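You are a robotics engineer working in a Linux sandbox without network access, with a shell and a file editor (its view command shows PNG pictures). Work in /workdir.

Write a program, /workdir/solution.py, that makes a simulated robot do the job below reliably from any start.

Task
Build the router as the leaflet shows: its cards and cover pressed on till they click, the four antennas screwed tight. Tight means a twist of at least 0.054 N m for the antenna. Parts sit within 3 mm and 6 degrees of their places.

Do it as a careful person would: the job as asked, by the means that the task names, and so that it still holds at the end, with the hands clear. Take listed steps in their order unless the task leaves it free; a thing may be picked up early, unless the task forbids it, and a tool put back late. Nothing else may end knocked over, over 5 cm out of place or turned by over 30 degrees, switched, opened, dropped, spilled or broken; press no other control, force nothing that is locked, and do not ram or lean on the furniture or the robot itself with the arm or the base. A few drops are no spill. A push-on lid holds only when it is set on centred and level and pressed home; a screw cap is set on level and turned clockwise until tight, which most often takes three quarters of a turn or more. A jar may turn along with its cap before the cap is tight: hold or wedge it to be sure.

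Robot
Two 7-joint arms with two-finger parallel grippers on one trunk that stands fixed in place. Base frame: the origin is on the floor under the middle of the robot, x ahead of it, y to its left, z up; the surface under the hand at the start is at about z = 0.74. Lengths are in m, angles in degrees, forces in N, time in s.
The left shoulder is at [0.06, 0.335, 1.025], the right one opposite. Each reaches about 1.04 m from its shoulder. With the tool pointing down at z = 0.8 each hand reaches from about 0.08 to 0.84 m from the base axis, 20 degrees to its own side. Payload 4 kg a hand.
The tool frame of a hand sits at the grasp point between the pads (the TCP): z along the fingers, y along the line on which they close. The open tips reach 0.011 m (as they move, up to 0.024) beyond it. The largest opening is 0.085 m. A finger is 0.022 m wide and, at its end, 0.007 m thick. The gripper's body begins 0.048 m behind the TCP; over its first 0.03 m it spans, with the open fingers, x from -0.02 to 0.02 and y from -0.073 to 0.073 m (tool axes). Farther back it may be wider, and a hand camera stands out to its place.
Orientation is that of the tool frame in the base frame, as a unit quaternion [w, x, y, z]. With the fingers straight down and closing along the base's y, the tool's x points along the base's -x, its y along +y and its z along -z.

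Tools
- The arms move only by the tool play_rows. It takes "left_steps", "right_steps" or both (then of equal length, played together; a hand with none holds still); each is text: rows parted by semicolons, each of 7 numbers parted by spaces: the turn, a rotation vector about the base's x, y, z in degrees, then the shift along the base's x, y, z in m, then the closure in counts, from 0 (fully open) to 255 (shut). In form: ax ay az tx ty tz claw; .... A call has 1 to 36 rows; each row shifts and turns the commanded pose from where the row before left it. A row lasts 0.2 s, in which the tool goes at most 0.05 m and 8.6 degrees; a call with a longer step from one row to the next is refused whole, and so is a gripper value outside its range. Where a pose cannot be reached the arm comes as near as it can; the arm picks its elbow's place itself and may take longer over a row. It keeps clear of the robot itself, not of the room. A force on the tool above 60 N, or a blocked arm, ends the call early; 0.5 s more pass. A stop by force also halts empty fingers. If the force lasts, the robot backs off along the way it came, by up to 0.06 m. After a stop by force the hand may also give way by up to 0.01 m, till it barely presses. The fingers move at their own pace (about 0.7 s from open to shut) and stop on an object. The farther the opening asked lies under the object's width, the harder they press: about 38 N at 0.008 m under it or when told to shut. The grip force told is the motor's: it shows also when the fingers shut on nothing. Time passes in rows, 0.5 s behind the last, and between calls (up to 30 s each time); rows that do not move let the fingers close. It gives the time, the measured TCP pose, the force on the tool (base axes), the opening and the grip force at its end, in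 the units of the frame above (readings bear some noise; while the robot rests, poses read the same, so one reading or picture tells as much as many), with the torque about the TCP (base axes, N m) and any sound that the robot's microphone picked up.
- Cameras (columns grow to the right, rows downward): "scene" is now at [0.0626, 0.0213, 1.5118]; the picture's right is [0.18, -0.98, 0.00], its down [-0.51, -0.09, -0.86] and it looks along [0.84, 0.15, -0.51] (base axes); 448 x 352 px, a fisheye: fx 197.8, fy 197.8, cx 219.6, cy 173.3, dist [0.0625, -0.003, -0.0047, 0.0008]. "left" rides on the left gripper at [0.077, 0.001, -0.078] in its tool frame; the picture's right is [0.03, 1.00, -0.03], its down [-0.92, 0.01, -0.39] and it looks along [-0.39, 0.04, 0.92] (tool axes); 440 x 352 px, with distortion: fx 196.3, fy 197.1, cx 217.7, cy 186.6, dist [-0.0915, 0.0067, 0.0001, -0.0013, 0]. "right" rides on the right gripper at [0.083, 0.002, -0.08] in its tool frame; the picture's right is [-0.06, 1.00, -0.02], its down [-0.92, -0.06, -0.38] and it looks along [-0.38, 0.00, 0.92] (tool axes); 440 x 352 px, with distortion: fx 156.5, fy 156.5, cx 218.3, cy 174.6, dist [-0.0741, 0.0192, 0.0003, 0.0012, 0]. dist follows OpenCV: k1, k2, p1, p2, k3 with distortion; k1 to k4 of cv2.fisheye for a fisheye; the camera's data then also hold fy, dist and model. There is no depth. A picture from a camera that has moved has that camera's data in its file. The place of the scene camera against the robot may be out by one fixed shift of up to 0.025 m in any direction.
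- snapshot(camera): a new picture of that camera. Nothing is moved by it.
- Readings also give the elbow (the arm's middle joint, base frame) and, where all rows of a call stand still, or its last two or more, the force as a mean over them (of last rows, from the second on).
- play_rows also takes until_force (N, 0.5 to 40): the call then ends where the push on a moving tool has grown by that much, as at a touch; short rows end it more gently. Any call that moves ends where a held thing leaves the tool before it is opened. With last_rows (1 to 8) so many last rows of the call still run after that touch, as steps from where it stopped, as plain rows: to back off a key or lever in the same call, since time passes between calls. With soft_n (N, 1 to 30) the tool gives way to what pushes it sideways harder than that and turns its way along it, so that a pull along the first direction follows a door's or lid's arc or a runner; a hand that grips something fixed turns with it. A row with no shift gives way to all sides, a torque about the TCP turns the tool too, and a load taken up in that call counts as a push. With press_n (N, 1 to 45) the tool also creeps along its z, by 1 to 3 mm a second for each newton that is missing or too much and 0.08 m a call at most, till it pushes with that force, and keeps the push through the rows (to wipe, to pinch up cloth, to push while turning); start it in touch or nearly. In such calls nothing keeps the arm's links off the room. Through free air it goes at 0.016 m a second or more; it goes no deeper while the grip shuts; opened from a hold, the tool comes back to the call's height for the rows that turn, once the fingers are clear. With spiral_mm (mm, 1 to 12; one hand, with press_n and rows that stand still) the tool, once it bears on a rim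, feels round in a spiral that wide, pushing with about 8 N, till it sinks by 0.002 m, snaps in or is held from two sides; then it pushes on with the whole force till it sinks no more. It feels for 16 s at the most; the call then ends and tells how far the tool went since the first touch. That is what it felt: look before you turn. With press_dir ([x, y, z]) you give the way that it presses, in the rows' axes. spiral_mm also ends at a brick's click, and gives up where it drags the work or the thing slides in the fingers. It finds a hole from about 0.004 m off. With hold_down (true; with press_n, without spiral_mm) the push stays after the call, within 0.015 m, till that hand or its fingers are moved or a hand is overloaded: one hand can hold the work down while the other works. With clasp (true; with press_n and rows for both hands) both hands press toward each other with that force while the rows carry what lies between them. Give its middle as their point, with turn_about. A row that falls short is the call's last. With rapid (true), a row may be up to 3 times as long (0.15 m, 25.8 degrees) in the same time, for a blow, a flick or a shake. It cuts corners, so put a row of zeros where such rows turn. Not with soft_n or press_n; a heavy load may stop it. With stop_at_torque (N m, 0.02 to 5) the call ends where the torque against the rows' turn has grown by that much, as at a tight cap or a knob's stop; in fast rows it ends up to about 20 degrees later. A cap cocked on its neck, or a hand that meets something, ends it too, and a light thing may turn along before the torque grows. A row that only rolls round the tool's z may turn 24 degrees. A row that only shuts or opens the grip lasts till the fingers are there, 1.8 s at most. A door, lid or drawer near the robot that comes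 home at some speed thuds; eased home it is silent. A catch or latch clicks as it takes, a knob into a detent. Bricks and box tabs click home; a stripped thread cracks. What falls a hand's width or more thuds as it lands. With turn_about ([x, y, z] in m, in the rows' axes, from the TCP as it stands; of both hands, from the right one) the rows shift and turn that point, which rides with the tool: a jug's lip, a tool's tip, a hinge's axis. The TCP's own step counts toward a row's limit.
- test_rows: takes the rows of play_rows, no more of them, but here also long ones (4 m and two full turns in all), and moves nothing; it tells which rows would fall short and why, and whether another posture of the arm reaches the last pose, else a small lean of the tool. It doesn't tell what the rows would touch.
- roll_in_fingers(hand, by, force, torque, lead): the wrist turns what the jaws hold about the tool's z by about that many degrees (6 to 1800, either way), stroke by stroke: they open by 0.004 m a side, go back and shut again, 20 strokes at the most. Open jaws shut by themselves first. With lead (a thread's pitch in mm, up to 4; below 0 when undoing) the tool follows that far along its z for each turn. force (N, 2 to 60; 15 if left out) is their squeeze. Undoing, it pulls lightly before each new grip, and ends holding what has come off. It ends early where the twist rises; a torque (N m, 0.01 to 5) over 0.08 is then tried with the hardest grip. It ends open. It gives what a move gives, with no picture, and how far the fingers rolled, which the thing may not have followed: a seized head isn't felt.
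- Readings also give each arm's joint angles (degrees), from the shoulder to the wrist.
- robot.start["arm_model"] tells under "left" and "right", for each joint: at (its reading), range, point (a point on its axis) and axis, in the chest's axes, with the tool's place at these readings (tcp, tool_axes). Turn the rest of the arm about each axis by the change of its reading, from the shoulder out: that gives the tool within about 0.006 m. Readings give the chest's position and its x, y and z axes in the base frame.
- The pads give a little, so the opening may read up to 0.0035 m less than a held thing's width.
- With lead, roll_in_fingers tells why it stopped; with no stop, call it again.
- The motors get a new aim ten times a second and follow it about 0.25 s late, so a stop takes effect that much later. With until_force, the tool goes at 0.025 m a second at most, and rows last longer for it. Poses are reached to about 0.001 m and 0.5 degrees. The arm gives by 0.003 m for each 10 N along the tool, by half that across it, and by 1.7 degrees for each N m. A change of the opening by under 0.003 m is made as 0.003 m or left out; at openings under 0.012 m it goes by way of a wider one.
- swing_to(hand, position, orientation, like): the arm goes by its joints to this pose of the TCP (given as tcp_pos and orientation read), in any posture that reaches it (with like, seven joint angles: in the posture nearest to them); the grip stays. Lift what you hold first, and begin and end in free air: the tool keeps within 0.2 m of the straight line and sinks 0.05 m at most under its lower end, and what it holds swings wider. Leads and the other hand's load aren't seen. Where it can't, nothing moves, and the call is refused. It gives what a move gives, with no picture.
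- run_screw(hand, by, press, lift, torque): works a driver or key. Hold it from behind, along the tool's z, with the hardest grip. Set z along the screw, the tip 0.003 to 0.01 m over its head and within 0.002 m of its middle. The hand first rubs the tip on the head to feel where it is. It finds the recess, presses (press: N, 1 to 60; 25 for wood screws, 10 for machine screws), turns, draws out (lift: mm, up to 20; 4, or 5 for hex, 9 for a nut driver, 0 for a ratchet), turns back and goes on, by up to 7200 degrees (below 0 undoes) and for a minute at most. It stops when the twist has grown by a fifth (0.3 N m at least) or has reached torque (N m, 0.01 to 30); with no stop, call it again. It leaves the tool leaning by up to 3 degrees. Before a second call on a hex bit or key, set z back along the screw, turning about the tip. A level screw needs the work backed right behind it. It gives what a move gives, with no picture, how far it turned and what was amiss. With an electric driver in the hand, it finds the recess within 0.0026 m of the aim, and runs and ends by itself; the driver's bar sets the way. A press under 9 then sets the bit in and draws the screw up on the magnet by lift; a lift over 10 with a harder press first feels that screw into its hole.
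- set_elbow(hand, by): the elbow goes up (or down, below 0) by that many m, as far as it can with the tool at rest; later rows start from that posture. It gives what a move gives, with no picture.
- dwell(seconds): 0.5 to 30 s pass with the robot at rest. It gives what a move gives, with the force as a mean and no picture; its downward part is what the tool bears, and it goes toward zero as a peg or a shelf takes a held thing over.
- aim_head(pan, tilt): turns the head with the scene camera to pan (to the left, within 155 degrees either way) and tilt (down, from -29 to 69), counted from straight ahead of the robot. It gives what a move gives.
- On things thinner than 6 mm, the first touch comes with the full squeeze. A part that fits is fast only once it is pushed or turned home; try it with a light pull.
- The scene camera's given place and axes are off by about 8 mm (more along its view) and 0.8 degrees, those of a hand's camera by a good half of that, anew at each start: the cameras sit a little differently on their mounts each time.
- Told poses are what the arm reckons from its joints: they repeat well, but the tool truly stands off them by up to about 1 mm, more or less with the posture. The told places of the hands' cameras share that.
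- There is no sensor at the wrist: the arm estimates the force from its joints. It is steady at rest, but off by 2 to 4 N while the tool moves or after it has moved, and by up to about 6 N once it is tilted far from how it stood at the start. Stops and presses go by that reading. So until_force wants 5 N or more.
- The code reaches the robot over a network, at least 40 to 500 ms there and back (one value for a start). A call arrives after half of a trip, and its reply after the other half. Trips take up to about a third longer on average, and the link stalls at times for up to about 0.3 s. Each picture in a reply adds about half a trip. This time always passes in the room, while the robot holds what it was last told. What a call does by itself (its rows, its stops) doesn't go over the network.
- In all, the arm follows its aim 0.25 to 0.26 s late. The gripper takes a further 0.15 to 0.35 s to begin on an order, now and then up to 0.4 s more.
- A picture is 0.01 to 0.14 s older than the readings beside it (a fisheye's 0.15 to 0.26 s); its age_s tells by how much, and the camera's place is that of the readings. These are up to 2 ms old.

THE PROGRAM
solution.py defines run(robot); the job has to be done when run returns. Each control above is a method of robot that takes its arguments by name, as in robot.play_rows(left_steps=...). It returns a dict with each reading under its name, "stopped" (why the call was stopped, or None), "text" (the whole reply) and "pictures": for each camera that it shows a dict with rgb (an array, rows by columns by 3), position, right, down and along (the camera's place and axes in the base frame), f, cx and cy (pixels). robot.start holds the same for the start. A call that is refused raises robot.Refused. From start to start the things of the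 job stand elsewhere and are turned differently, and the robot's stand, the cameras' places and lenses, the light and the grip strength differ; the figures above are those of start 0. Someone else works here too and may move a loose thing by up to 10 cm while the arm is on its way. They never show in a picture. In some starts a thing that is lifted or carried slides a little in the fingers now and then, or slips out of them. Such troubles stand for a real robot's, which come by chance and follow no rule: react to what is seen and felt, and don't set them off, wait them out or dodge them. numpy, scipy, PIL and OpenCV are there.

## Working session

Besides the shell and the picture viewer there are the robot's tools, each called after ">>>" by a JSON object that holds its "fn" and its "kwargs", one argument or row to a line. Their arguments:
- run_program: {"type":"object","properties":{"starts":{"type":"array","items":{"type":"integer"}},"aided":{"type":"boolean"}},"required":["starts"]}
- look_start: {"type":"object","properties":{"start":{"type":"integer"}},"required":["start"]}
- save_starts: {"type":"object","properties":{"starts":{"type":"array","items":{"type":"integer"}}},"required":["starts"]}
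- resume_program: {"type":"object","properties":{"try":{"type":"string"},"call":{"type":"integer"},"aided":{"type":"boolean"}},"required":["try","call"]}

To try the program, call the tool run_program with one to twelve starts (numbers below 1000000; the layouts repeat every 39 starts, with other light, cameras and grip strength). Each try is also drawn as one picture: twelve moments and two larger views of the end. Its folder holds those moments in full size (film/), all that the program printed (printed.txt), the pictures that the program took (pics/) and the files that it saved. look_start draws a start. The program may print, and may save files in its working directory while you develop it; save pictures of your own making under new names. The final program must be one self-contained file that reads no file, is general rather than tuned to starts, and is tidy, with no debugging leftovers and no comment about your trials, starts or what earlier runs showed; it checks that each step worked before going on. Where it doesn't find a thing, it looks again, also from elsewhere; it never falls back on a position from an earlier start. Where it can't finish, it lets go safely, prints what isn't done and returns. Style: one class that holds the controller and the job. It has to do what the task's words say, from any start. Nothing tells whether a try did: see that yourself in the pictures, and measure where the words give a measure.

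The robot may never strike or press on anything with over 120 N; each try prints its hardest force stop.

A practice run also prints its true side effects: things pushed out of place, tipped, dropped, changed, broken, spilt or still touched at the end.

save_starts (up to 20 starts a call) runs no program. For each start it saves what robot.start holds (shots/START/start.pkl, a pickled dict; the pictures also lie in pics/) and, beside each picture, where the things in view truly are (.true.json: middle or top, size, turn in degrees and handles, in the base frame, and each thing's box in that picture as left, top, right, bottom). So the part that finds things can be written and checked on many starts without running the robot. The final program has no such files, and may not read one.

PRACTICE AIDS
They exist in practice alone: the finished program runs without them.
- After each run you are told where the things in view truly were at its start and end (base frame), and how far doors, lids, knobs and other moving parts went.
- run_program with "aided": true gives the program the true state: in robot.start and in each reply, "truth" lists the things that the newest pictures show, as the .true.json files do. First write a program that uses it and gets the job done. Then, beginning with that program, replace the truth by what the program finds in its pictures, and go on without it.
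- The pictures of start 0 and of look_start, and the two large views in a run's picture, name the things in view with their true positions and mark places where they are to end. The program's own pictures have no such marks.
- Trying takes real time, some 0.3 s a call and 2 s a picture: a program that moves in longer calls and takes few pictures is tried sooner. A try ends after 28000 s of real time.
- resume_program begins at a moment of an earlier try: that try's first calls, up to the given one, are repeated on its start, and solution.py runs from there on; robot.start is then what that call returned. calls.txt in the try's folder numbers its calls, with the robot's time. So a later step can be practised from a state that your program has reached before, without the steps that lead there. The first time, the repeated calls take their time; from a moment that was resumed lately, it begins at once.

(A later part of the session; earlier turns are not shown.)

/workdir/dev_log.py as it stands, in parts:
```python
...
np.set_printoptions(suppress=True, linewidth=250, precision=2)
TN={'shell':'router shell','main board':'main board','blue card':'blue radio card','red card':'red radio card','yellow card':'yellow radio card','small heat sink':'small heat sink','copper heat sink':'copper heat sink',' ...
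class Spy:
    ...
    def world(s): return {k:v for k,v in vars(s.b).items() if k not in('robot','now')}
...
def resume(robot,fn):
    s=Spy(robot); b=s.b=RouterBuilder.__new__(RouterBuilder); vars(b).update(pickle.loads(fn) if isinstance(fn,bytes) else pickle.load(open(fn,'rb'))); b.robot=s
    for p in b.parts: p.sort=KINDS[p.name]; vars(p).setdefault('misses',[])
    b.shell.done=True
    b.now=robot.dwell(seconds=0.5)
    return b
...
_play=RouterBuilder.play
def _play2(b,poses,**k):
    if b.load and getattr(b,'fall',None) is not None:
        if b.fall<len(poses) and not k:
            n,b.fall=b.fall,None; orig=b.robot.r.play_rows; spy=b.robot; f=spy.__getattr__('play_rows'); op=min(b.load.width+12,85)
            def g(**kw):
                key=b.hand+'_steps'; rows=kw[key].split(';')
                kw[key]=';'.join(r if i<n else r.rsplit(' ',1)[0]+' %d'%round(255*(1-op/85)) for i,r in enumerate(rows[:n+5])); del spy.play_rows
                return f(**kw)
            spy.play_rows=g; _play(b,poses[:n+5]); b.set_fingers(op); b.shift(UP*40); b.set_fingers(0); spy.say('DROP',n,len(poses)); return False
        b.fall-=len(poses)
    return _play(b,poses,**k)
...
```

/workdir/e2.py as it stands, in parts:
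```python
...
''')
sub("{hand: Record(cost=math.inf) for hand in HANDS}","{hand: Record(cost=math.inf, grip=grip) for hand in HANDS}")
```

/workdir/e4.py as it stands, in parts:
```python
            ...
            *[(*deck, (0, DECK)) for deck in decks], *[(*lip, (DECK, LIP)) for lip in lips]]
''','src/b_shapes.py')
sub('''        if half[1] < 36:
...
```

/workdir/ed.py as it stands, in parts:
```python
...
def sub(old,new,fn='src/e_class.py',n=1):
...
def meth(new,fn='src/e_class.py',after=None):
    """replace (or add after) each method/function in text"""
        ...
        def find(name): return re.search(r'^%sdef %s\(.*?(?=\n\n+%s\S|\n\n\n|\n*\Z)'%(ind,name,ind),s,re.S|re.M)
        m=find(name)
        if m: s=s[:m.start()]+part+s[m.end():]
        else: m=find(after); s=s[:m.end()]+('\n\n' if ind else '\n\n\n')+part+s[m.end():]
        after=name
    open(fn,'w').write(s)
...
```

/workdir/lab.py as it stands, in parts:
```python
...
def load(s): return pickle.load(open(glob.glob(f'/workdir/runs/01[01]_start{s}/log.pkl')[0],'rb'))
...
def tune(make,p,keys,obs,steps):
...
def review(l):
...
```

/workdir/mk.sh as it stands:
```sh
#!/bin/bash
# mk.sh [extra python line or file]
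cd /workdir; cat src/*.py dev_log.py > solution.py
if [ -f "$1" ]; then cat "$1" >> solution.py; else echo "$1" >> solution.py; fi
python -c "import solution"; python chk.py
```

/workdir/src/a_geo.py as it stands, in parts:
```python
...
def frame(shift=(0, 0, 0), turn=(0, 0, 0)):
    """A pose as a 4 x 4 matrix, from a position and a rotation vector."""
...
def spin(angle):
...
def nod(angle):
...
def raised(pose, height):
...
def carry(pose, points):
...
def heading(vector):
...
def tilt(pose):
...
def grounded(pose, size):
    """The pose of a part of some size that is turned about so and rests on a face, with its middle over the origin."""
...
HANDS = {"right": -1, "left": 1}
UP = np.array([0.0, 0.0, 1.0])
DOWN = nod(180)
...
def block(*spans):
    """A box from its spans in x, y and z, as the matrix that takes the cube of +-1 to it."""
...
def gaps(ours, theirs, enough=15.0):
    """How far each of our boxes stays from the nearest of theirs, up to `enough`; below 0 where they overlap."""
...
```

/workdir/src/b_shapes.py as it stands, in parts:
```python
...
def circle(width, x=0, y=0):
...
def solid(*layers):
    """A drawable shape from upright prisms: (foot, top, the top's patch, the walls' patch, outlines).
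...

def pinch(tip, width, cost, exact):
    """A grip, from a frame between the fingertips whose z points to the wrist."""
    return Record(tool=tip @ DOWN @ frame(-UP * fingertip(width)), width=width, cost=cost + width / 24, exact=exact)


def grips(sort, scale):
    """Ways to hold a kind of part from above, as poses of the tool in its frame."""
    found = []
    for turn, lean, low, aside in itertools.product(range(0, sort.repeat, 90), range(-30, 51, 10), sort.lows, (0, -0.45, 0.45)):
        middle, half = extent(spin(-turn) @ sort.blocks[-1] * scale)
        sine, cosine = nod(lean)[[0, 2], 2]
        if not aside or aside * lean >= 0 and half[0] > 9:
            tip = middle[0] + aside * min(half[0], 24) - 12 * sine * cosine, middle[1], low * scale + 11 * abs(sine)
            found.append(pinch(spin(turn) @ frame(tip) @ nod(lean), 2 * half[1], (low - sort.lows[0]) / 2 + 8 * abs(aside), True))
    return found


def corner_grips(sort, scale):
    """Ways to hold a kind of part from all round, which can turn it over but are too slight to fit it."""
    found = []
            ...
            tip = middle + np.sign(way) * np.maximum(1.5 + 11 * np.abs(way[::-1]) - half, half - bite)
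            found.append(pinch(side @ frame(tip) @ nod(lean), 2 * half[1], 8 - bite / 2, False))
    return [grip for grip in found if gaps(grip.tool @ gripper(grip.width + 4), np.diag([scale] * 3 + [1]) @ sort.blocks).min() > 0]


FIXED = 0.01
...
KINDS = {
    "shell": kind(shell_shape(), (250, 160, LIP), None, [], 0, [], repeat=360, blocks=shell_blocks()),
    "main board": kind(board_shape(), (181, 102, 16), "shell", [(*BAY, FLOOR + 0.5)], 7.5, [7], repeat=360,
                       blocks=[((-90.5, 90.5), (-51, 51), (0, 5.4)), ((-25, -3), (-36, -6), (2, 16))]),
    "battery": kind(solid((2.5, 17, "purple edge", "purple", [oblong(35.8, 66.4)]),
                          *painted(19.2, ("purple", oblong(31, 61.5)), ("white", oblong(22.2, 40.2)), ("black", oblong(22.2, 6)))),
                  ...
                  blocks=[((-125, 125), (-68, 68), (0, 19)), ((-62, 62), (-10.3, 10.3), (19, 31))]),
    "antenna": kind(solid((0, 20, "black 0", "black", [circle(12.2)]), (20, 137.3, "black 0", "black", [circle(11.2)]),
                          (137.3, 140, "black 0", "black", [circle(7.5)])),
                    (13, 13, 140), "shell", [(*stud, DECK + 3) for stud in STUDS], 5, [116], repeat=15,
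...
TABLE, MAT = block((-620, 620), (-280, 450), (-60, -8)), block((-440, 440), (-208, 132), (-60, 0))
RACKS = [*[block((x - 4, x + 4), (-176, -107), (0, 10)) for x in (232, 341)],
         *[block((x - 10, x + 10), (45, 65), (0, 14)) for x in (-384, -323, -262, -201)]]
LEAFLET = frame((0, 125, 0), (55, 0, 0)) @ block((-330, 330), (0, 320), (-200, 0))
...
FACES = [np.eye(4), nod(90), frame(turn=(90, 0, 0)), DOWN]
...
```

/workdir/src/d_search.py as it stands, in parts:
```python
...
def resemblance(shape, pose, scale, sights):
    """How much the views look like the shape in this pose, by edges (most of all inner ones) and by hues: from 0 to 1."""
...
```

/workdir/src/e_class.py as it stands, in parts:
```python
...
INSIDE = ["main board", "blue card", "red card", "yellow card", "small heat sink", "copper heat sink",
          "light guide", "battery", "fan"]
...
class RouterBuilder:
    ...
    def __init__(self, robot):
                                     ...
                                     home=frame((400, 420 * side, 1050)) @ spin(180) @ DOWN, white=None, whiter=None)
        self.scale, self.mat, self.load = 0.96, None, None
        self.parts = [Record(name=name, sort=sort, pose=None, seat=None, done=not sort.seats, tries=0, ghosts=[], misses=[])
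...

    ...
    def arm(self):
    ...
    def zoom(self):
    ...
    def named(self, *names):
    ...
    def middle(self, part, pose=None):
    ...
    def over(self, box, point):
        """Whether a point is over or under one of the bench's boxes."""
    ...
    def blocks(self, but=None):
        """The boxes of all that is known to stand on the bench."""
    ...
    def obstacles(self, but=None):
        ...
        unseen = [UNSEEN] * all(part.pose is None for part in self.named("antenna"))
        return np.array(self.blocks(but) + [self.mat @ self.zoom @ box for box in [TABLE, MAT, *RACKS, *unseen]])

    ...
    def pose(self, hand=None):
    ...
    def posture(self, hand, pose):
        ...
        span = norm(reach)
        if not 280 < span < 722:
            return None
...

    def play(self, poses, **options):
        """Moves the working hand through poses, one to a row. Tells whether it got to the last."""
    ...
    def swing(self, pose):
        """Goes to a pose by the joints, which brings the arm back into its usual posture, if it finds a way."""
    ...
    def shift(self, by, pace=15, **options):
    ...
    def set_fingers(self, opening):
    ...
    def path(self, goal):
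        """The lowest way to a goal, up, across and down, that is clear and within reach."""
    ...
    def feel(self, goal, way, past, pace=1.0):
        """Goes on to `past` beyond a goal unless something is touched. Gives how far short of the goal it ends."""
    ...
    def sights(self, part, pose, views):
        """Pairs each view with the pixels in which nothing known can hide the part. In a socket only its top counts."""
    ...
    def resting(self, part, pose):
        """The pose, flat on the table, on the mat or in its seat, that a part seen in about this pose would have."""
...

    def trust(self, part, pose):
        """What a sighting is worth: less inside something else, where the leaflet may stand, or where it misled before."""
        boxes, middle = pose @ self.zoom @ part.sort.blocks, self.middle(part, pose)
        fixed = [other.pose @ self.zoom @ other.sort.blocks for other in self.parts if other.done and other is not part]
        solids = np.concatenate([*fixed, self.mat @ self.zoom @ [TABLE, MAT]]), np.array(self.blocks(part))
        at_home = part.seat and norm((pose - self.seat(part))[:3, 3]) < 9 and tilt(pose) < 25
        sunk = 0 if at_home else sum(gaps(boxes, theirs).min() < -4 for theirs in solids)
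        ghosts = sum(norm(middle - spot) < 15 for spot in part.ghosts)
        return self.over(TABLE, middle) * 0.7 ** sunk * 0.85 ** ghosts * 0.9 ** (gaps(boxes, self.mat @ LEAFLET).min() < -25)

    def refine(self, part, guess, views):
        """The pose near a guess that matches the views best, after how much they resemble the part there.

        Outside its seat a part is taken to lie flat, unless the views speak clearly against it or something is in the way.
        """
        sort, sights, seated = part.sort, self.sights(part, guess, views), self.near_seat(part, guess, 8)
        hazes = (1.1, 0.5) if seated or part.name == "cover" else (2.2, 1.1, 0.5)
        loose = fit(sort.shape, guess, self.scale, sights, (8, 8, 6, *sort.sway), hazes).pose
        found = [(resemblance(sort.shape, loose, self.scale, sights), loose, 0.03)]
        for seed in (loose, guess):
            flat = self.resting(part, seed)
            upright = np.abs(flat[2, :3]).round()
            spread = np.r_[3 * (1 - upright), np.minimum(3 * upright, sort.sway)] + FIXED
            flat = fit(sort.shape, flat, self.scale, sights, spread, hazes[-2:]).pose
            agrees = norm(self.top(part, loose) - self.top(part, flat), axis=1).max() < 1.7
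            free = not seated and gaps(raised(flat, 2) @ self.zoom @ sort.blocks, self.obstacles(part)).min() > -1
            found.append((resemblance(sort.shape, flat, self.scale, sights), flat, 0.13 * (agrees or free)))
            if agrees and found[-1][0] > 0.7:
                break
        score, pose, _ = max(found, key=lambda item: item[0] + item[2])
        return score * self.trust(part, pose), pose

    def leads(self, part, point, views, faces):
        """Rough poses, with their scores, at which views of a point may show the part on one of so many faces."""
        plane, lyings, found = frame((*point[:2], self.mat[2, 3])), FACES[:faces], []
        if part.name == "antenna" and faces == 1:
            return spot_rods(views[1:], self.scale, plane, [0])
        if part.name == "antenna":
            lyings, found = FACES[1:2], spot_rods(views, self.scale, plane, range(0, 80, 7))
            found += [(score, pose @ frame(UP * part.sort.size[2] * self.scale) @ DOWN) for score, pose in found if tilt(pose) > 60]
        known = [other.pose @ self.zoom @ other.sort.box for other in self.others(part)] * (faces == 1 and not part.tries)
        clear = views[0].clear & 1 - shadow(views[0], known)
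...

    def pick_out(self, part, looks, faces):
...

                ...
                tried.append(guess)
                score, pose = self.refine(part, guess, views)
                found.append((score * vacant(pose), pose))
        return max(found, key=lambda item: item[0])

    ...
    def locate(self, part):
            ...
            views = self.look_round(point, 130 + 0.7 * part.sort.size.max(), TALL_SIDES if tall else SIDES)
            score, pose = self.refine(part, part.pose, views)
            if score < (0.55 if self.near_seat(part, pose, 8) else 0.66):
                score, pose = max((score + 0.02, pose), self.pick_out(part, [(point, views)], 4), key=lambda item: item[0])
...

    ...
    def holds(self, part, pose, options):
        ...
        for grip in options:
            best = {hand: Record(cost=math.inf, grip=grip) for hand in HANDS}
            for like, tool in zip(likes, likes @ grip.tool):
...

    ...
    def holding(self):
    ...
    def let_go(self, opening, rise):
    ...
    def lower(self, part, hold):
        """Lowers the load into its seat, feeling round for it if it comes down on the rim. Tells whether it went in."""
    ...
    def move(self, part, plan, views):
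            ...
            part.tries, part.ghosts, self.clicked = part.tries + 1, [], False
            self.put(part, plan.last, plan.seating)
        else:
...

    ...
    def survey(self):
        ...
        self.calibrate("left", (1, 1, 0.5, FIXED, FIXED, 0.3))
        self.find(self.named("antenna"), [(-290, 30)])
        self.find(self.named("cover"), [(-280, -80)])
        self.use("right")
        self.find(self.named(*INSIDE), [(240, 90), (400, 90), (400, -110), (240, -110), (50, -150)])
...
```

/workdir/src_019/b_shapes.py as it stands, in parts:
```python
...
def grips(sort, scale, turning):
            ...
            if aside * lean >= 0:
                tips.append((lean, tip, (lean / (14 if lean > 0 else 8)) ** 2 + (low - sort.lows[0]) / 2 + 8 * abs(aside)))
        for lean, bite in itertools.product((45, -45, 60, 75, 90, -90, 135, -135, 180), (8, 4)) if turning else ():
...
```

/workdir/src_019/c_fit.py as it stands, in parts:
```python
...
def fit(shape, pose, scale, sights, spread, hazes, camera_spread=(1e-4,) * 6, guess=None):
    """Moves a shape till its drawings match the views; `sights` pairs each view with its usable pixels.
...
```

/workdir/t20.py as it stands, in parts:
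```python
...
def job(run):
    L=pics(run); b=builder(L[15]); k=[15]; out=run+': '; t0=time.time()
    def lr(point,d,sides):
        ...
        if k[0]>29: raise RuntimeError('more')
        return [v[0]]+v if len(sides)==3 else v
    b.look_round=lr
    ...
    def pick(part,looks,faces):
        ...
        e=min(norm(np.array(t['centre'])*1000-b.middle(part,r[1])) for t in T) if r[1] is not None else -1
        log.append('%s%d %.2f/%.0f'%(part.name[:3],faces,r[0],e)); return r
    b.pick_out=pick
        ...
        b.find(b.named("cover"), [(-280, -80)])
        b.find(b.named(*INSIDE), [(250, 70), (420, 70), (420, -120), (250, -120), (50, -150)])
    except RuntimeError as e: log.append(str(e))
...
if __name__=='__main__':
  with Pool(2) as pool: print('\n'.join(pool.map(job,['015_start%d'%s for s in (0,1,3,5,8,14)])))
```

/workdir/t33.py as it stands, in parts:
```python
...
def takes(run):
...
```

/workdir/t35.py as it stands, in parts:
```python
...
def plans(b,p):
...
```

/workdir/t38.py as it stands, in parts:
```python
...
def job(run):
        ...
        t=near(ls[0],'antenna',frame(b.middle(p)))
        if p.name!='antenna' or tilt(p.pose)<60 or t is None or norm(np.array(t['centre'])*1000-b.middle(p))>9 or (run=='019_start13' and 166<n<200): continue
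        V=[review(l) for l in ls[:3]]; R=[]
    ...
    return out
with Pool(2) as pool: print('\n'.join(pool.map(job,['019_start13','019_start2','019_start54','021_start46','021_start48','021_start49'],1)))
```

View /workdir/v/a.png

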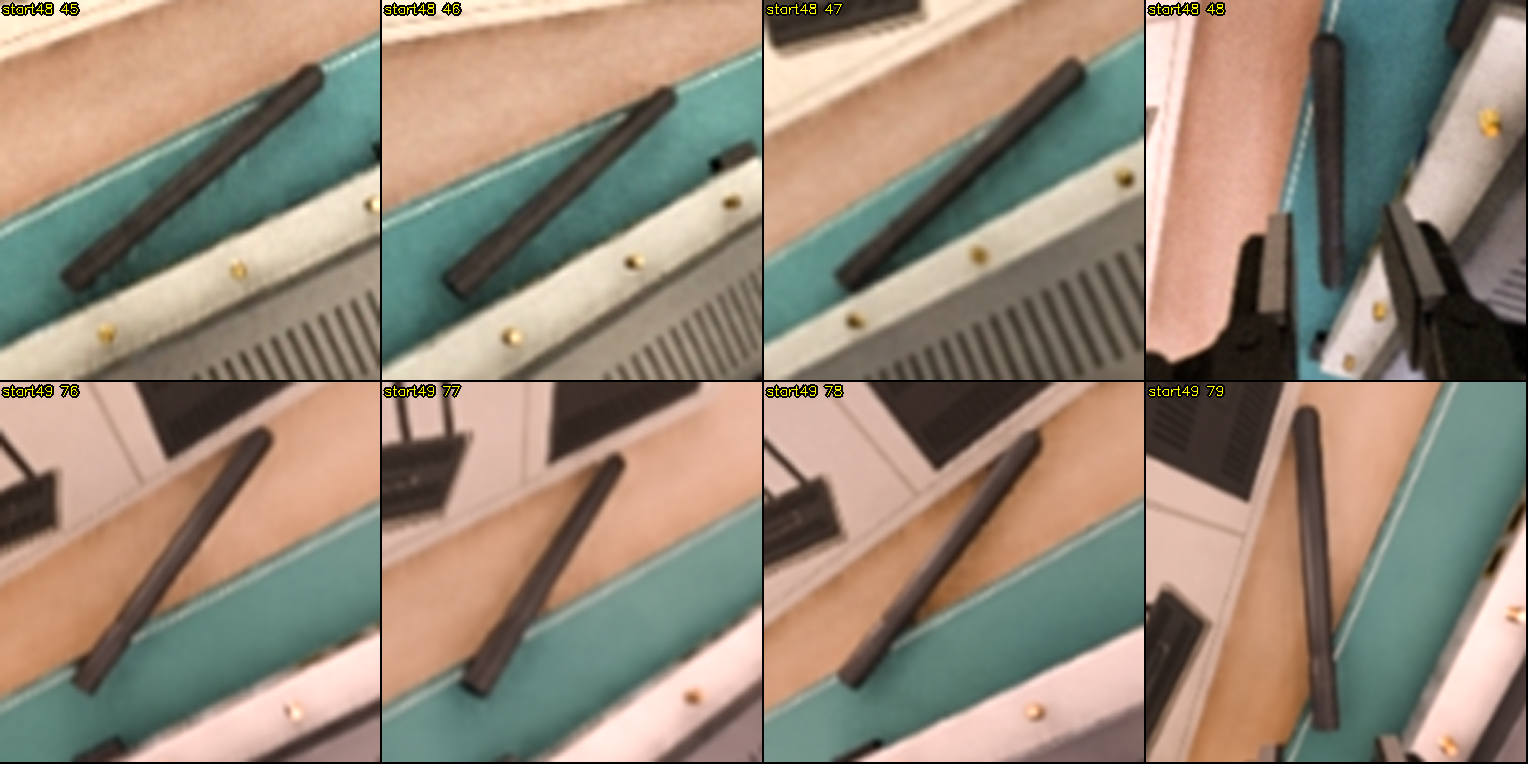

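```bash
cd /workdir && cat > t39.py <<'E'
from t33 import *
def make(p): return solid((0,p['fl'],"black 0","black",[circle(p['fd'])]),(p['fl'],p['t1'],"black 0","black",[circle(p['bd'])]),(p['t1'],p['t2'],"black 0","black",[circle(p['d1'])]),(p['t2'],p['L'],"black 0","black",[circle(p['d2'])]))
P=dict(fl=27,fd=12.4,bd=11.1,t1=136,t2=138.3,L=140,d1=9.5,d2=6)
cases=[]
for run,ns in (('019_start13',(342,346)),('019_start2',(530,542)),('021_start46',(186,205)),('021_start48',(49,)),('021_start49',(80,92,117))):
    for n,b,p,ls,m,quit in takes(run):
        if n in ns:
            V=[review(l) for l in ls]; cases.append((b,p,b.sights(p,p.pose,V)))
            if n==80:
                fl=b.resting(p,p.pose); print(carry(inv(b.mat),b.middle(p,fl)),gaps(raised(fl,2)@b.zoom@p.sort.blocks,b.obstacles(p)),[resemblance(p.sort.shape,q,b.scale,cases[-1][2]) for q in (p.pose,fl,b.refine(p,p.pose,V)[1])],carry(inv(b.mat),b.refine(p,p.pose,V)[1][:3,3]))
for it in range(2):
    m=make(P); obs=[]
    for b,p,S in cases:
        q=fit(m,p.pose,b.scale,S,(8,8,6,6,6,FIXED),(1.1,0.5,0.3)).pose; obs+=[(v,c,q,b.scale) for v,c in S]
    tune(make,P,['fl'],obs,(3,)); tune(make,P,['fd','bd','d1','d2','L'],obs,(0.5,))
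for m in (KINDS['antenna'].shape,make(P)):
    print([round(float(np.subtract(*[resemblance(m,fit(m,g,b.scale,S[:3],(8,8,6,6,6,FIXED),(1.1,0.5)).pose,b.scale,S[:3]) for g in (p.pose,p.pose@frame(UP*140*b.scale)@DOWN)])),3) for b,p,S in cases])
E
python t39.py
```

```text
[-43.25 139.51  -1.33] [-5.45  2.55] [np.float32(0.7062402), np.float32(0.6614225), np.float32(0.66628313)] [-102.97  109.97   -1.34]
{'fl': 31.5} 73573
{'fd': 11.7, 'bd': 11.8, 'd1': 9.0, 'd2': 5.6, 'L': 139.5} 71600
{'fl': 28.4} 71023
{'fd': 12.2, 'bd': 12.1, 'd1': 8.9, 'd2': 5.6, 'L': 139.3} 70594
[0.039, 0.022, 0.009, 0.009, 0.018, 0.011, 0.007, 0.022, 0.012, 0.018]
[0.024, 0.012, 0.007, 0.009, 0.017, 0.003, 0.008, 0.005, 0.006, 0.009]
```

```bash
cd /workdir && python - <<'E'
s=open('t39.py').read(); s=s[:s.index('for it in range(2)')].replace('n==80','n==-1')+'''
for d in (dict(fl=20,fd=12.2,bd=11.2),dict(fl=27,fd=12.2,bd=11.2),dict(fl=27,fd=12.9,bd=11.2),dict(fl=31,fd=12.9,bd=11.2),dict(fl=23,fd=12.9,bd=11.2),dict(fl=27,fd=12.9,bd=11.2,t1=137.3,d1=7.5,d2=7.5)):
    m=make({**P,**d}); R=np.array([[resemblance(m,fit(m,g,b.scale,S[:3],(8,8,6,6,6,FIXED),(1.1,0.5)).pose,b.scale,S[:3]) for g in (p.pose,p.pose@frame(UP*140*b.scale)@DOWN)] for b,p,S in cases])
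    print(d,'%.3f'%R[:,0].mean(),((R[:,0]-R[:,1])*1000).astype(int))
'''
exec(s)
E
```

```text
{'fl': 20, 'fd': 12.2, 'bd': 11.2} 0.763 [46 23 10 12 19  9 17 18 12 15]
{'fl': 27, 'fd': 12.2, 'bd': 11.2} 0.766 [50 25 11 21 29  8 11 17 14 14]
{'fl': 27, 'fd': 12.9, 'bd': 11.2} 0.766 [75 42 13 21 39  7 16 30  9 21]
{'fl': 31, 'fd': 12.9, 'bd': 11.2} 0.765 [73 44 17 14 38  4 13 30 15 14]
{'fl': 23, 'fd': 12.9, 'bd': 11.2} 0.766 [73 38 13 27 33 13 21 25 20 13]
{'fl': 27, 'fd': 12.9, 'bd': 11.2, 't1': 137.3, 'd1': 7.5, 'd2': 7.5} 0.764 [69 43 11 24 38  9  9 34 14 18]
```

```bash
cd /workdir && cat > e7.py <<'E'
from ed import *
B='src/b_shapes.py'
sub('''solid((0, 20, "black 0", "black", [circle(12.2)]), (20, 137.3, "black 0", "black", [circle(11.2)]),
                          (137.3, 140, "black 0", "black", [circle(7.5)])),''','''solid(*[(foot, top, "black 0", "black", [circle(width)])
                            for foot, top, width in ((0, 24, 12.9), (24, 136, 11.2), (136, 138.3, 9.5), (138.3, 140, 6))]),''',B)
sub('''RACKS = [*[block((x - 4, x + 4), (-176, -107), (0, 10)) for x in (232, 341)],
         *[block((x - 10, x + 10), (45, 65), (0, 14)) for x in (-384, -323, -262, -201)]]''','''RAILS = [block((x - 4, x + 4), (-176, -107), (0, 10)) for x in (232, 341)]
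HOLDER = block((-10, 10), (-10, 10), (0, 14))''',B)
sub("def pinch(tip, width, cost, exact):","def pinch(tip, width, cost):",B); sub(", exact=exact","",B); sub("8 * abs(aside), True))","8 * abs(aside)))",B); sub("8 - bite / 2, False))","8 - bite / 2))",B)
sub("from all round, which can turn it over but are too slight to fit it.","from all round, to turn it over.",B)
sub("{hand: Record(cost=math.inf, grip=grip) for hand in HANDS}","{hand: Record(cost=math.inf) for hand in HANDS}")
sub("self.scale, self.mat, self.load = 0.96, None, None","self.scale, self.mat, self.load, self.holders = 0.96, None, None, []")
sub('''        return np.array(self.blocks(but) + [self.mat @ self.zoom @ box for box in [TABLE, MAT, *RACKS, *unseen]])''','''        return np.array([self.mat @ self.zoom @ box for box in [TABLE, MAT, *RAILS, *unseen]] + self.holders + self.blocks(but))''')
sub('''        self.find(self.named("antenna"), [(-290, 30)])
''','''        self.find(self.named("antenna"), [(-290, 30)])
        self.holders = [part.pose @ HOLDER for part in self.named("antenna")]
''')
sub("if not 280 < span < 722:","if not 280 < span < 722 or reach[0] < 220:")
sub('''            agrees = norm(self.top(part, loose) - self.top(part, flat), axis=1).max() < 1.7
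''','''            agrees = norm(self.top(part, loose) - self.top(part, flat), axis=1).max() < 1.7 and tilt(flat) < 45
''')
meth('''
    def trust(self, part, pose):
        """What a sighting is worth: less inside something else, where the leaflet may stand, or where it misled before."""
        middle = self.middle(part, pose)
        core = frame(middle) @ block((-1, 1), (-1, 1), (0, 1))
        fixed = [other.pose @ self.zoom @ other.sort.blocks for other in self.parts if other.done and other is not part]
        sunk = sum(gaps(core, theirs) < -1 for theirs in (np.concatenate([*fixed, self.mat @ self.zoom @ [TABLE, MAT]]), self.obstacles(part)))
        ghosts = sum(norm(middle - spot) < 15 for spot in part.ghosts)
        return self.over(TABLE, middle) * 0.7 ** sunk * 0.85 ** ghosts * 0.9 ** (gaps(core, self.mat @ LEAFLET) < -10)

    def travel(self, goal):
        """Takes the working hand to a pose through free air. Tells whether it got there, with its load."""
        for attempt in range(3):
            joints = self.now[f"{self.hand}_joint angles"]
            if attempt == 2 or joints[1] < -10 or abs(joints[2]) > 90:
                self.go_home()
            if self.play(self.path(goal)):
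                return self.holding() or not self.load
            if self.load and not self.holding():
                break
        return False

    def go_home(self):
        """Takes the working hand aside, and its elbow back up."""
        there = self.play(self.path(self.arm.home)) or self.play(self.path(self.arm.home))
        if not there or abs(self.now[f"{self.hand}_joint angles"][2]) > 20:
            self.shift(UP * max(self.arm.home[2, 3] - self.arm.aim[2, 3], 0), 40)
            self.swing(self.arm.home)

    def rests(self, part, faces):
        """Poses on some of its faces in which a part may be put down, at the best free spot of each half of the mat."""
        size, others = part.sort.size * self.scale, self.obstacles(part)[2:]
        best = []
        for side in (-1, 1):
            places = np.array(list(itertools.product(np.arange(0, 341, 20) * side, range(-140, 41, 20), [0])))
            spots = np.array([self.mat @ frame(place) for place in places])
            room = np.minimum(gaps(spots @ block((-1, 1), (-1, 1), (0, 10)), others, norm(size) / 2 + 35), places[:, 1] + 200)
            choice = np.argmax(room - norm(spots[:, :2, 3] - (600, 0), axis=1) / 20)
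            best.append((room[choice], spots[choice]))
        return [spot @ spin(turn) @ grounded(face, size) for room, spot in best if room > max(best[0][0], best[1][0]) - 15
                for face in faces for turn in range(0, 360 if tilt(face) else part.sort.repeat, 45)]

    def plan(self, part, aside=False):
        """The first of the fewest and easiest moves that bring a part to its seat, or else `aside` to a free spot.

        A part that has fallen over is first stood up at a free spot.
        """
        fallen = tilt(part.pose) > 35
        options = grips(part.sort, self.scale) + (corner_grips(part.sort, self.scale) if fallen else [])
        goals = self.rests(part, FACES[:1]) if aside or fallen else [self.seat(part)]
        holds = [self.holds(part, pose, options) for pose in (part.pose, *goals)]
        if min(first.cost + last.cost for row in holds[1:] for first, last in zip(holds[0], row)) > 11:
            faces = [nod(90) @ spin(turn) for turn in range(0, part.sort.repeat, 90)] if fallen else FACES[:1]
            holds += [self.holds(part, pose, options) for pose in self.rests(part, faces)]
        costs = np.array([[hold.cost for hold in row] for row in holds])
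        moves = costs[:, None] + costs + 5
        to_go = np.full(len(holds), math.inf)
        to_go[1:1 + len(goals)] = 0
        for _ in range(3):
            to_go = np.minimum(to_go, (moves.min(2) + to_go).min(1))
        total = moves[0] + to_go[:, None]
        stop, choice = np.unravel_index(total.argmin(), total.shape)
        return Record(first=holds[0][choice], last=holds[stop][choice], seating=stop == 1 and not (aside or fallen),
                      cost=total.min(), cramped=costs[0].min() > 9)
''')
E
python e7.py; python chk.py
sed -i "s/^    b.shell.done=True/    b.shell.done=True; vars(b).setdefault('holders',[])/" lab.py dev_log.py
cat > t40.py <<'E'
# plans for fallen parts at their start places
from tplan import *
from t35 import plans
def job(s):
    b=world(s)
    if b is None: return ''
    rng=np.random.default_rng(s); out='%d %s'%(s,b.mat[:2,3].round()); t0=time.time()
    b.holders=[p.pose@HOLDER for p in b.named('antenna') if p.pose is not None]
    for n in INSIDE+['cover','antenna']:
        for seat in KINDS[n].seats[:1 if n=='antenna' else 2]:
            c=[p for p in b.named(n) if not p.done and p.pose is not None]
            if not c: continue
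            p=min(c,key=lambda p:norm((p.pose-b.mat)[:2,3]));p.seat=seat
            if n in NAMES:
                for k in range(50):
                    q=b.resting(p,p.pose@spin(rng.uniform(0,360))@frame((30*(n=='antenna'),0,0))@(DOWN if 'card' in n else FACES[1 if n=='antenna' else 2]))
                    if gaps(raised(q,2)@b.zoom@p.sort.blocks,b.obstacles(p)).min()>0: break
                p.pose=q; out+=' | '+n[:3]+plans(b,p)
            p.pose=b.seat(p);p.done=True
    return re.sub(r'/\d+','',out)+' %.0fs'%(time.time()-t0)
NAMES=('antenna','light guide')+tuple(sys.argv[1:])
with Pool(2) as pool: print('\n'.join(pool.map(job,range(13))))
E
python t40.py
```

```text
0 [690.  49.] | lig NONE | ant R60(12)>R-30(9)t0 3s
1 [608.  44.] | lig R-30(10)>R60(14)t0 | ant L15(5)>L0(3)t90 L-30(9)>L60(12)t0 5s
2 [633. -50.] | lig L45(9)>L-45(18)t0 | ant R-21(6)>R75(19)t0 3s
3 [606.  -7.] | lig R15(3)>R15(3)t90 R60(13)>R-30(10)t0 | ant R-15(7)>R75(18)t0 4s
4 [612.  44.] | lig R0(3)>R0(3)t90 R-30(10)>R60(13)t0 | ant L0(4)>L0(3)t90 L-30(9)>L60(12)t0 6s
5 [561.  63.] | lig R-30(10)>R60(13)t0 | ant R-21(7)>R75(19)t0 3s
6 [614. -12.] | lig R60(14)>R-30(10)t0 | ant L-41(16)>L60(12)t0 3s
7 [612. -51.] | lig R-30(11)>R60(15)t0 | ant R-15(5)>R75(17)t0 3s
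8 [672.  -7.] | lig R-30(10)>R60(14)t0 | ant R-30(10)>R60(12)t0 3s
9 [601.  60.] | lig R0(3)>R0(3)t90 R60(14)>R-30(10)t0 | ant R-30(9)>R60(12)t0 4s
10 [636. -15.] | lig R-30(10)>R60(14)t0 | ant L15(5)>L0(3)t90 R-30(9)>R60(12)t0 5s
11 [607.  84.] | lig R0(3)>R0(3)t90 R-30(10)>R60(14)t0 | ant L0(3)>L0(3)t90 R-30(9)>R60(12)t0 6s
12 [653.   7.] | lig R0(3)>R0(3)t90 R60(13)>R-30(10)t0 | ant L-15(5)>L75(18)t0 5s
```

```bash
cd /workdir && cat > t41.py <<'E'
from tplan import *
from t35 import plans
b=world(0)
for n in INSIDE[:6]:
    for p,seat in zip(b.named(n),KINDS[n].seats): p.seat=seat;p.pose=b.seat(p);p.done=True
p=b.named('light guide')[0]; p.seat=p.sort.seats[0]; P=p.pose; print(carry(inv(b.mat),P[:3,3]),P[:3,3],heading((inv(b.mat)@P)[:,0]))
for dy in (0,14):
  for a in range(0,360,45):
    p.pose=b.resting(p,frame((dy,0,0))@P@spin(a)@FACES[2]); print(dy,a,gaps(raised(p.pose,2)@b.zoom@p.sort.blocks,b.obstacles(p)).round(),plans(b,p))
E
python t41.py
```

```text
[242.91 141.91  -7.5 ] [ 819.  -201.   739.5] 19.0
0 0 [-5.]  NONE
0 45 [-5.]  NONE
0 90 [-5.]  NONE
0 135 [2.]  R30/52(17)>R30/52(6)t90 R-30/52(10)>R60/52(13)t0
0 180 [2.]  R15/52(10)>R15/52(4)t90 R-30/52(10)>R60/52(13)t0
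0 225 [-3.]  NONE
0 270 [-5.]  NONE
0 315 [-5.]  NONE
14 0 [2.]  R15/52(17)>R15/52(4)t90 R-30/52(10)>R60/52(13)t0
14 45 [2.]  NONE
14 90 [2.]  R15/18(8)>R15/18(3)t90 R-30/52(10)>R60/52(13)t0
14 135 [2.]  R30/52(13)>R30/52(6)t90 R-30/52(10)>R60/52(13)t0
14 180 [2.]  R15/52(13)>R15/52(4)t90 R-30/52(10)>R60/52(13)t0
14 225 [2.]  R15/18(8)>R15/18(3)t90 R60/52(13)>R-30/52(10)t0
14 270 [2.]  NONE
14 315 [2.]  R-30/52(35)>R60/52(13)t0
```

```bash
cd /workdir && cat > e8.py <<'E'
from ed import *
meth('''
    def examine(self, part, guess, views):
        """Refines a guess. An antenna that lies is also tried end for end."""
        found = [self.refine(part, guess, views)]
        if part.name == "antenna" and tilt(guess) > 60:
            found.append(self.refine(part, found[0][1] @ frame(UP * part.sort.size[2] * self.scale) @ DOWN, views))
        return max(found, key=lambda item: item[0])
''',after='refine')
sub('''            found += [(score, pose @ frame(UP * part.sort.size[2] * self.scale) @ DOWN) for score, pose in found if tilt(pose) > 60]
''','')
sub('''                score, pose = self.refine(part, guess, views)
                found.append((score * vacant''','''                score, pose = self.examine(part, guess, views)
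                found.append((score * vacant''')
sub('''            score, pose = self.refine(part, part.pose, views)
            if score < (0.55''','''            score, pose = self.examine(part, part.pose, views)
            if score < (0.55''')
meth('''
    def set_down(self, pose):
        """Carries the load to a pose on the bench and lowers it till it bears. Tells whether it got there."""
        goal = pose @ self.load.tool
        return self.travel(raised(goal, 12)) and self.feel(goal, UP, 10) < 5

    def put(self, plan):
        """Carries the load to its seat or to a free spot and leaves it there; failing that, where it was taken from."""
        part, hold = self.load.part, plan.last
        for attempt in range(4):
            if not self.holding() or (self.set_down(plan.first.pose) if attempt == 3 else
                                      self.lower(part, hold) if plan.seating else self.set_down(hold.pose)):
                break
        if self.holding():
            self.let_go(min(hold.opening, hold.grip.width + 9), part.sort.size[2] - part.sort.lows[0] + 20)
        else:
            self.load = None
            part.pose = self.resting(part, part.pose)
''',after='lower')
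sub("self.put(part, plan.last, plan.seating)","self.put(plan)")
E
python e8.py; python chk.py; grep -c "lower False" runs/01[589]*/moves.txt | grep -v ":0"
```

```text
runs/018_start14/moves.txt:4
runs/018_start16/moves.txt:5
runs/018_start17/moves.txt:3
runs/018_start18/moves.txt:4
runs/018_start8/moves.txt:2
runs/019_start13/moves.txt:1
runs/019_start19/moves.txt:1
runs/019_start2/moves.txt:4
runs/019_start4/moves.txt:1
runs/019_start54/moves.txt:3
runs/019_start6/moves.txt:1
```

```bash
cd /workdir && for r in 018_start14 018_start16 018_start17 018_start18 018_start8; do python sm.py -a runs/$r | grep -E "sp.*sp|sp.*ld|NO" ; awk '/=== install/{n=$6} /lower False/{printf "%s ",n}' runs/$r/moves.txt; echo; done
```

```text
 main@72 L SLIP L f-0.0 SLIP? L f0.2 f8.3 sp-3.0 sp-6.3 ok(0.1 -1.2 0.0/0.0) 
main main small cover 
 red@140 R f2.7 sp0.3 sp-0.1 ok(-0.1 0.2 3.0/1.1) snap26 
 smal@246 R ld-4.1,0.0 f3.0 sp0.0 ld4.2,-0.0 ok(-0.5 -0.3 1.8/0.6) 
 fan@378 R f0.1 NO(-0.2 -1.0 1.9/1.2) R f3.0 sp-0.1 sp0.2 sp-0.2 ok(-0.3 -0.7 1.5/1.2) 
red small fan fan fan 
 copp@253 R f0.5 NO(-1.1 -1.6 2.7/2.4) R f2.5 sp-0.1 sp-2.2 sp-0.2 ok(-0.4 -0.5 1.4/1.4) 
copper copper copper 
 main@65 R f7.5 sp-5.9 NO(-0.6 1.2 3.6/4.7) R f-0.2 ok(-0.1 -0.2 -0.0/0.0) 
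 smal@249? R f1.9 sp0.2 sp0.0 ok(-0.1 -0.2 0.0/0.0) 
 copp@290 R f4.9 sp0.0 ld-2.0,0.0 sp-1.1 sp-1.6 ok 
 ante@470 L f-1.0 ok(-0.3 -0.3 -0.0/0.0) h20.8 h18.5 h21.1 h22.4 h22.0 NOT-FAST 
 ante@863 L f4.7 sp-5.5 ok(1.4 -0.4 0.0/0.0) h20.4 h21.6 h22.1 h22.3 h22.1 NOT-FAST 
small copper copper copper 
 copp@269 R f2.8 sp-2.5? NO(8.6 -4.2 -1.2/1.4) R notake NO(3.3 -4.7 -3.3/4.6) L f2.5 sp0.0 sp-3.0 NO(5.3 -0.8 -0.0/0.0) L f2.7 sp-2.4 ok 
 batt@396 R SLIP NO(2.7 -0.5 5.7/15.1) R f-0.6 f2.1 ok(-0.5 0.4 2.5/0.6) 
copper battery 
```

```bash
cd /workdir && cat > e9.py <<'E'
from ed import *
meth('''
    def put(self, plan):
        """Carries the load to its seat or to a free spot and leaves it there; failing that, where it was taken from."""
        part, hold = self.load.part, plan.last
        for _ in range(3):
            if not self.holding() or (self.lower(part, hold) if plan.seating else self.set_down(hold.pose)):
                break
        if self.holding() and norm((part.pose - hold.pose)[:3, 3]) > 18:
            self.set_down(plan.first.pose)
        if self.holding():
            self.let_go(min(hold.opening, hold.grip.width + 9), part.sort.size[2] - part.sort.lows[0] + 20)
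        else:
            self.load = None
            part.pose = self.resting(part, part.pose)
''')
E
python e9.py; python - <<'E'
s=open('/workdir/dev_log.py').read()
s=s.replace("rows[:n+5]","rows[:n+3]").replace("_play(b,poses[:n+5]); b.set_fingers(op); b.shift(UP*40); b.set_fingers(0);","_play(b,poses[:n+3]); P=b.load.part.pose; b.set_fingers(op); b.shift(UP*40); b.set_fingers(0);")
open('/workdir/dev_log.py','w').write(s)
E
./mk.sh "GO_ON=True; DROP=1; DROP_ONLY=('antenna',); EARLY=0.1; SKIP=INSIDE"; python fin.py runs/018_start{16,17,18} runs/019_start{4,6}; sed -i "s/\['015_start%d'%s for s in (0,1,3,5,8,14)\]/sys.argv[1:]/; s/b=builder(L\[15\]); k=\[15\]/b=builder(L[15]); k=[15]/; s/n=2; v=/n=len(sides); v=/; s/k\[0\]>29/k[0]>30/; s/return \[v\[0\]\]+v if len(sides)==3 else v/return v/; s/(250, 70), (420, 70), (420, -120), (250, -120)/(240, 90), (400, 90), (400, -110), (240, -110)/" t20.py; sed -i "s|log.append('%s%d %.2f/%.0f'%(part.name\[:3\],faces,r\[0\],e)); return r|log.extend(['%s%d %.2f/%.0f'%(part.name[:3],faces,r[0],e)]*int(r[0]<0.7 or e>4)); return r|" t20.py; python t20.py 018_start{3,8,14,15,16,17,18} 021_start{46,48,49,50}; python tplan.py | cut -c1-330 | grep -c "NONE\|CRAMP"
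```

```text
start16 ante -1,1,-2.1 | ante 0,1,-2.2 | ante 0,0,-2.2 | ante 0,1,-2.2 | batt -1,2,0.0 | blue -1,0,-0.2 | copp -2,0,0.5 | cove -1,1,0.7 | fan -1,0,0.5 | ligh 0,2,0.6 | main -1,1,-0.1 | red  -2,1,-0.2 | smal -1,0,0.0 | smal -1,1,-0.0 | yell -2,0,-0.1
start17 ante 0,0,-2.6 | ante 0,0,-2.6 | ante 0,0,-2.6 | ante 0,0,-2.6 | batt -1,0,-0.1 | blue -1,-1,-0.2 | copp 0,-2,0.4 | cove 0,0,0.3 | fan -1,-2,0.3 | ligh 0,1,0.4 | main 0,-1,-0.2 | red  0,-1,-0.2 | smal -1,-1,-0.1 | smal -1,-1,-0.2 | yell -1,-1,-0.2
start18 ante 0,1,-2.4 | ante 0,1,-2.5 | ante 0,0,-2.5 | ante 0,-1,-2.6 | batt 0,2,0.8 | blue 0,-1,0.7 | copp -1,0,0.1 | cove 0,0,0.8 | fan -1,1,0.2 | ligh 0,1,0.2 | main -1,1,-0.3 | red  -1,0,0.7 | smal -2,0,0.8 | smal -1,1,0.7 | yell -1,1,0.7
_start4 ante 0,1,-2.5 | ante -1,0,-2.5 | ante -1,-1,-2.5 | ante -1,0,-2.5 | batt 0,2,-0.0 | blue -1,-2,0.9 | copp 1,-2,0.5 | cove 0,1,0.6 | fan 1,1,0.4 | ligh 1,0,0.6 | main 0,0,-0.1 | red  -1,-1,0.9 | smal 0,0,-0.0 | smal 0,0,-0.1 | yell 0,0,0.9
_start6 ante -1,0,-3.5 | ante 0,0,-3.5 | ante -1,0,-3.5 | ante 0,0,-3.6 | batt -1,1,0.2 | blue -1,0,-0.1 | copp -2,0,-0.3 | cove 0,-1,0.1 | fan -1,-1,-0.5 | ligh 0,1,-0.2 | main -1,1,-1.0 | red  -1,-1,-0.1 | smal 0,0,0.2 | smal -1,0,0.1 | yell -1,-1,-0.1
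018_start3: ant1 0.63/1 ant1 0.63/1 ant1 0.63/1 ant1 0.63/1 ant1 0.63/1 cov1 0.65/1 cov1 0.65/1 yel1 0.65/6 sma1 0.54/2 yel1 0.65/6 sma1 0.54/2 52s
018_start8: ant1 0.62/1 ant1 0.62/1 ant1 0.62/1 ant1 0.62/1 ant1 0.62/1 sma1 0.49/1 sma1 0.49/1 43s
018_start14: ant1 0.57/1 ant1 0.57/1 ant1 0.57/1 ant1 0.57/1 ant1 0.57/1 sma1 0.63/2 sma1 0.63/2 47s
018_start15: ant1 0.59/2 ant1 0.59/2 ant1 0.59/2 ant1 0.59/2 ant1 0.59/2 cov1 0.63/2 cov1 0.63/2 yel1 0.66/1 cop1 0.66/0 sma1 0.66/1 sma1 0.66/1 yel1 0.66/1 cop1 0.66/0 sma1 0.66/1 sma1 0.50/1 57s
018_start16: ant1 0.53/4 ant1 0.53/4 ant1 0.53/4 ant1 0.53/4 ant1 0.53/4 ant1 0.65/3 ant1 0.49/6 cov1 0.57/3 cov1 0.57/3 bat1 0.23/245 red1 0.48/155 cop1 0.15/555 lig1 0.35/468 sma1 0.37/4 sma1 0.37/4 bat1 0.07/436 red1 0.17/510 cop1 0.15/555 lig1 0.35/468 sma1 0.37/4 sma1 0.37/4 bat4 0.11/516 red4 0.29/166 cop4 0.30/506 lig4 0.35/442 sma4 0.00/-1 sma4 0.00/-1 more 173s
018_start17: ant1 0.60/3 ant1 0.60/3 ant1 0.60/3 ant1 0.60/3 ant1 0.60/3 cov1 0.66/1 cov1 0.66/1 sma1 0.64/2 sma1 0.64/2 sma1 0.64/2 sma1 0.53/2 44s
018_start18: ant1 0.57/0 ant1 0.57/0 ant1 0.57/0 ant1 0.57/0 ant1 0.57/0 cov1 0.68/2 cov1 0.68/2 sma1 0.65/1 sma1 0.65/1 63s
021_start46: ant1 0.59/1 ant1 0.59/1 ant1 0.59/1 ant1 0.59/1 ant1 0.59/1 sma1 0.46/1 sma1 0.46/1 sma1 0.46/1 sma1 0.46/1 sma4 0.00/-1 sma4 0.00/-1 more 55s
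021_start48: ant1 0.61/1 ant1 0.61/1 ant1 0.61/1 ant1 0.61/1 ant1 0.61/1 cov1 0.57/1 cov1 0.57/1 56s
021_start49: ant1 0.60/1 ant1 0.60/1 ant1 0.60/1 ant1 0.60/1 ant1 0.60/1 sma1 0.63/2 sma1 0.63/2 43s
021_start50: ant1 0.59/3 ant1 0.59/3 ant1 0.59/3 ant1 0.59/3 ant1 0.59/3 cov1 0.70/1 cov1 0.70/1 sma1 0.67/0 sma1 0.67/0 sma1 0.67/0 sma1 0.51/0 44s
1
```

```bash
cd /workdir && python tplan.py | grep "NONE\|CRAMP" | cut -c1-330
```

```text
 8 [672.  -7.]  mai:R0/29(2) blu:CRAMPR30/40(22)R10/29(3) red:R10/29(3) yel:R0/29(3) sma:CRAMPR20/21(11) sma:R10/21(2) cop:R0/34(2) lig:R0/9(3) bat:R0/65(4) fan:R0/29(2) cov:L0/20(2) ant:R30/11(5)r18@20 ant:L20/11(4)r14@20 ant:L20/11(3)r12@20 ant:L10/11(2)l18@20 1s
```

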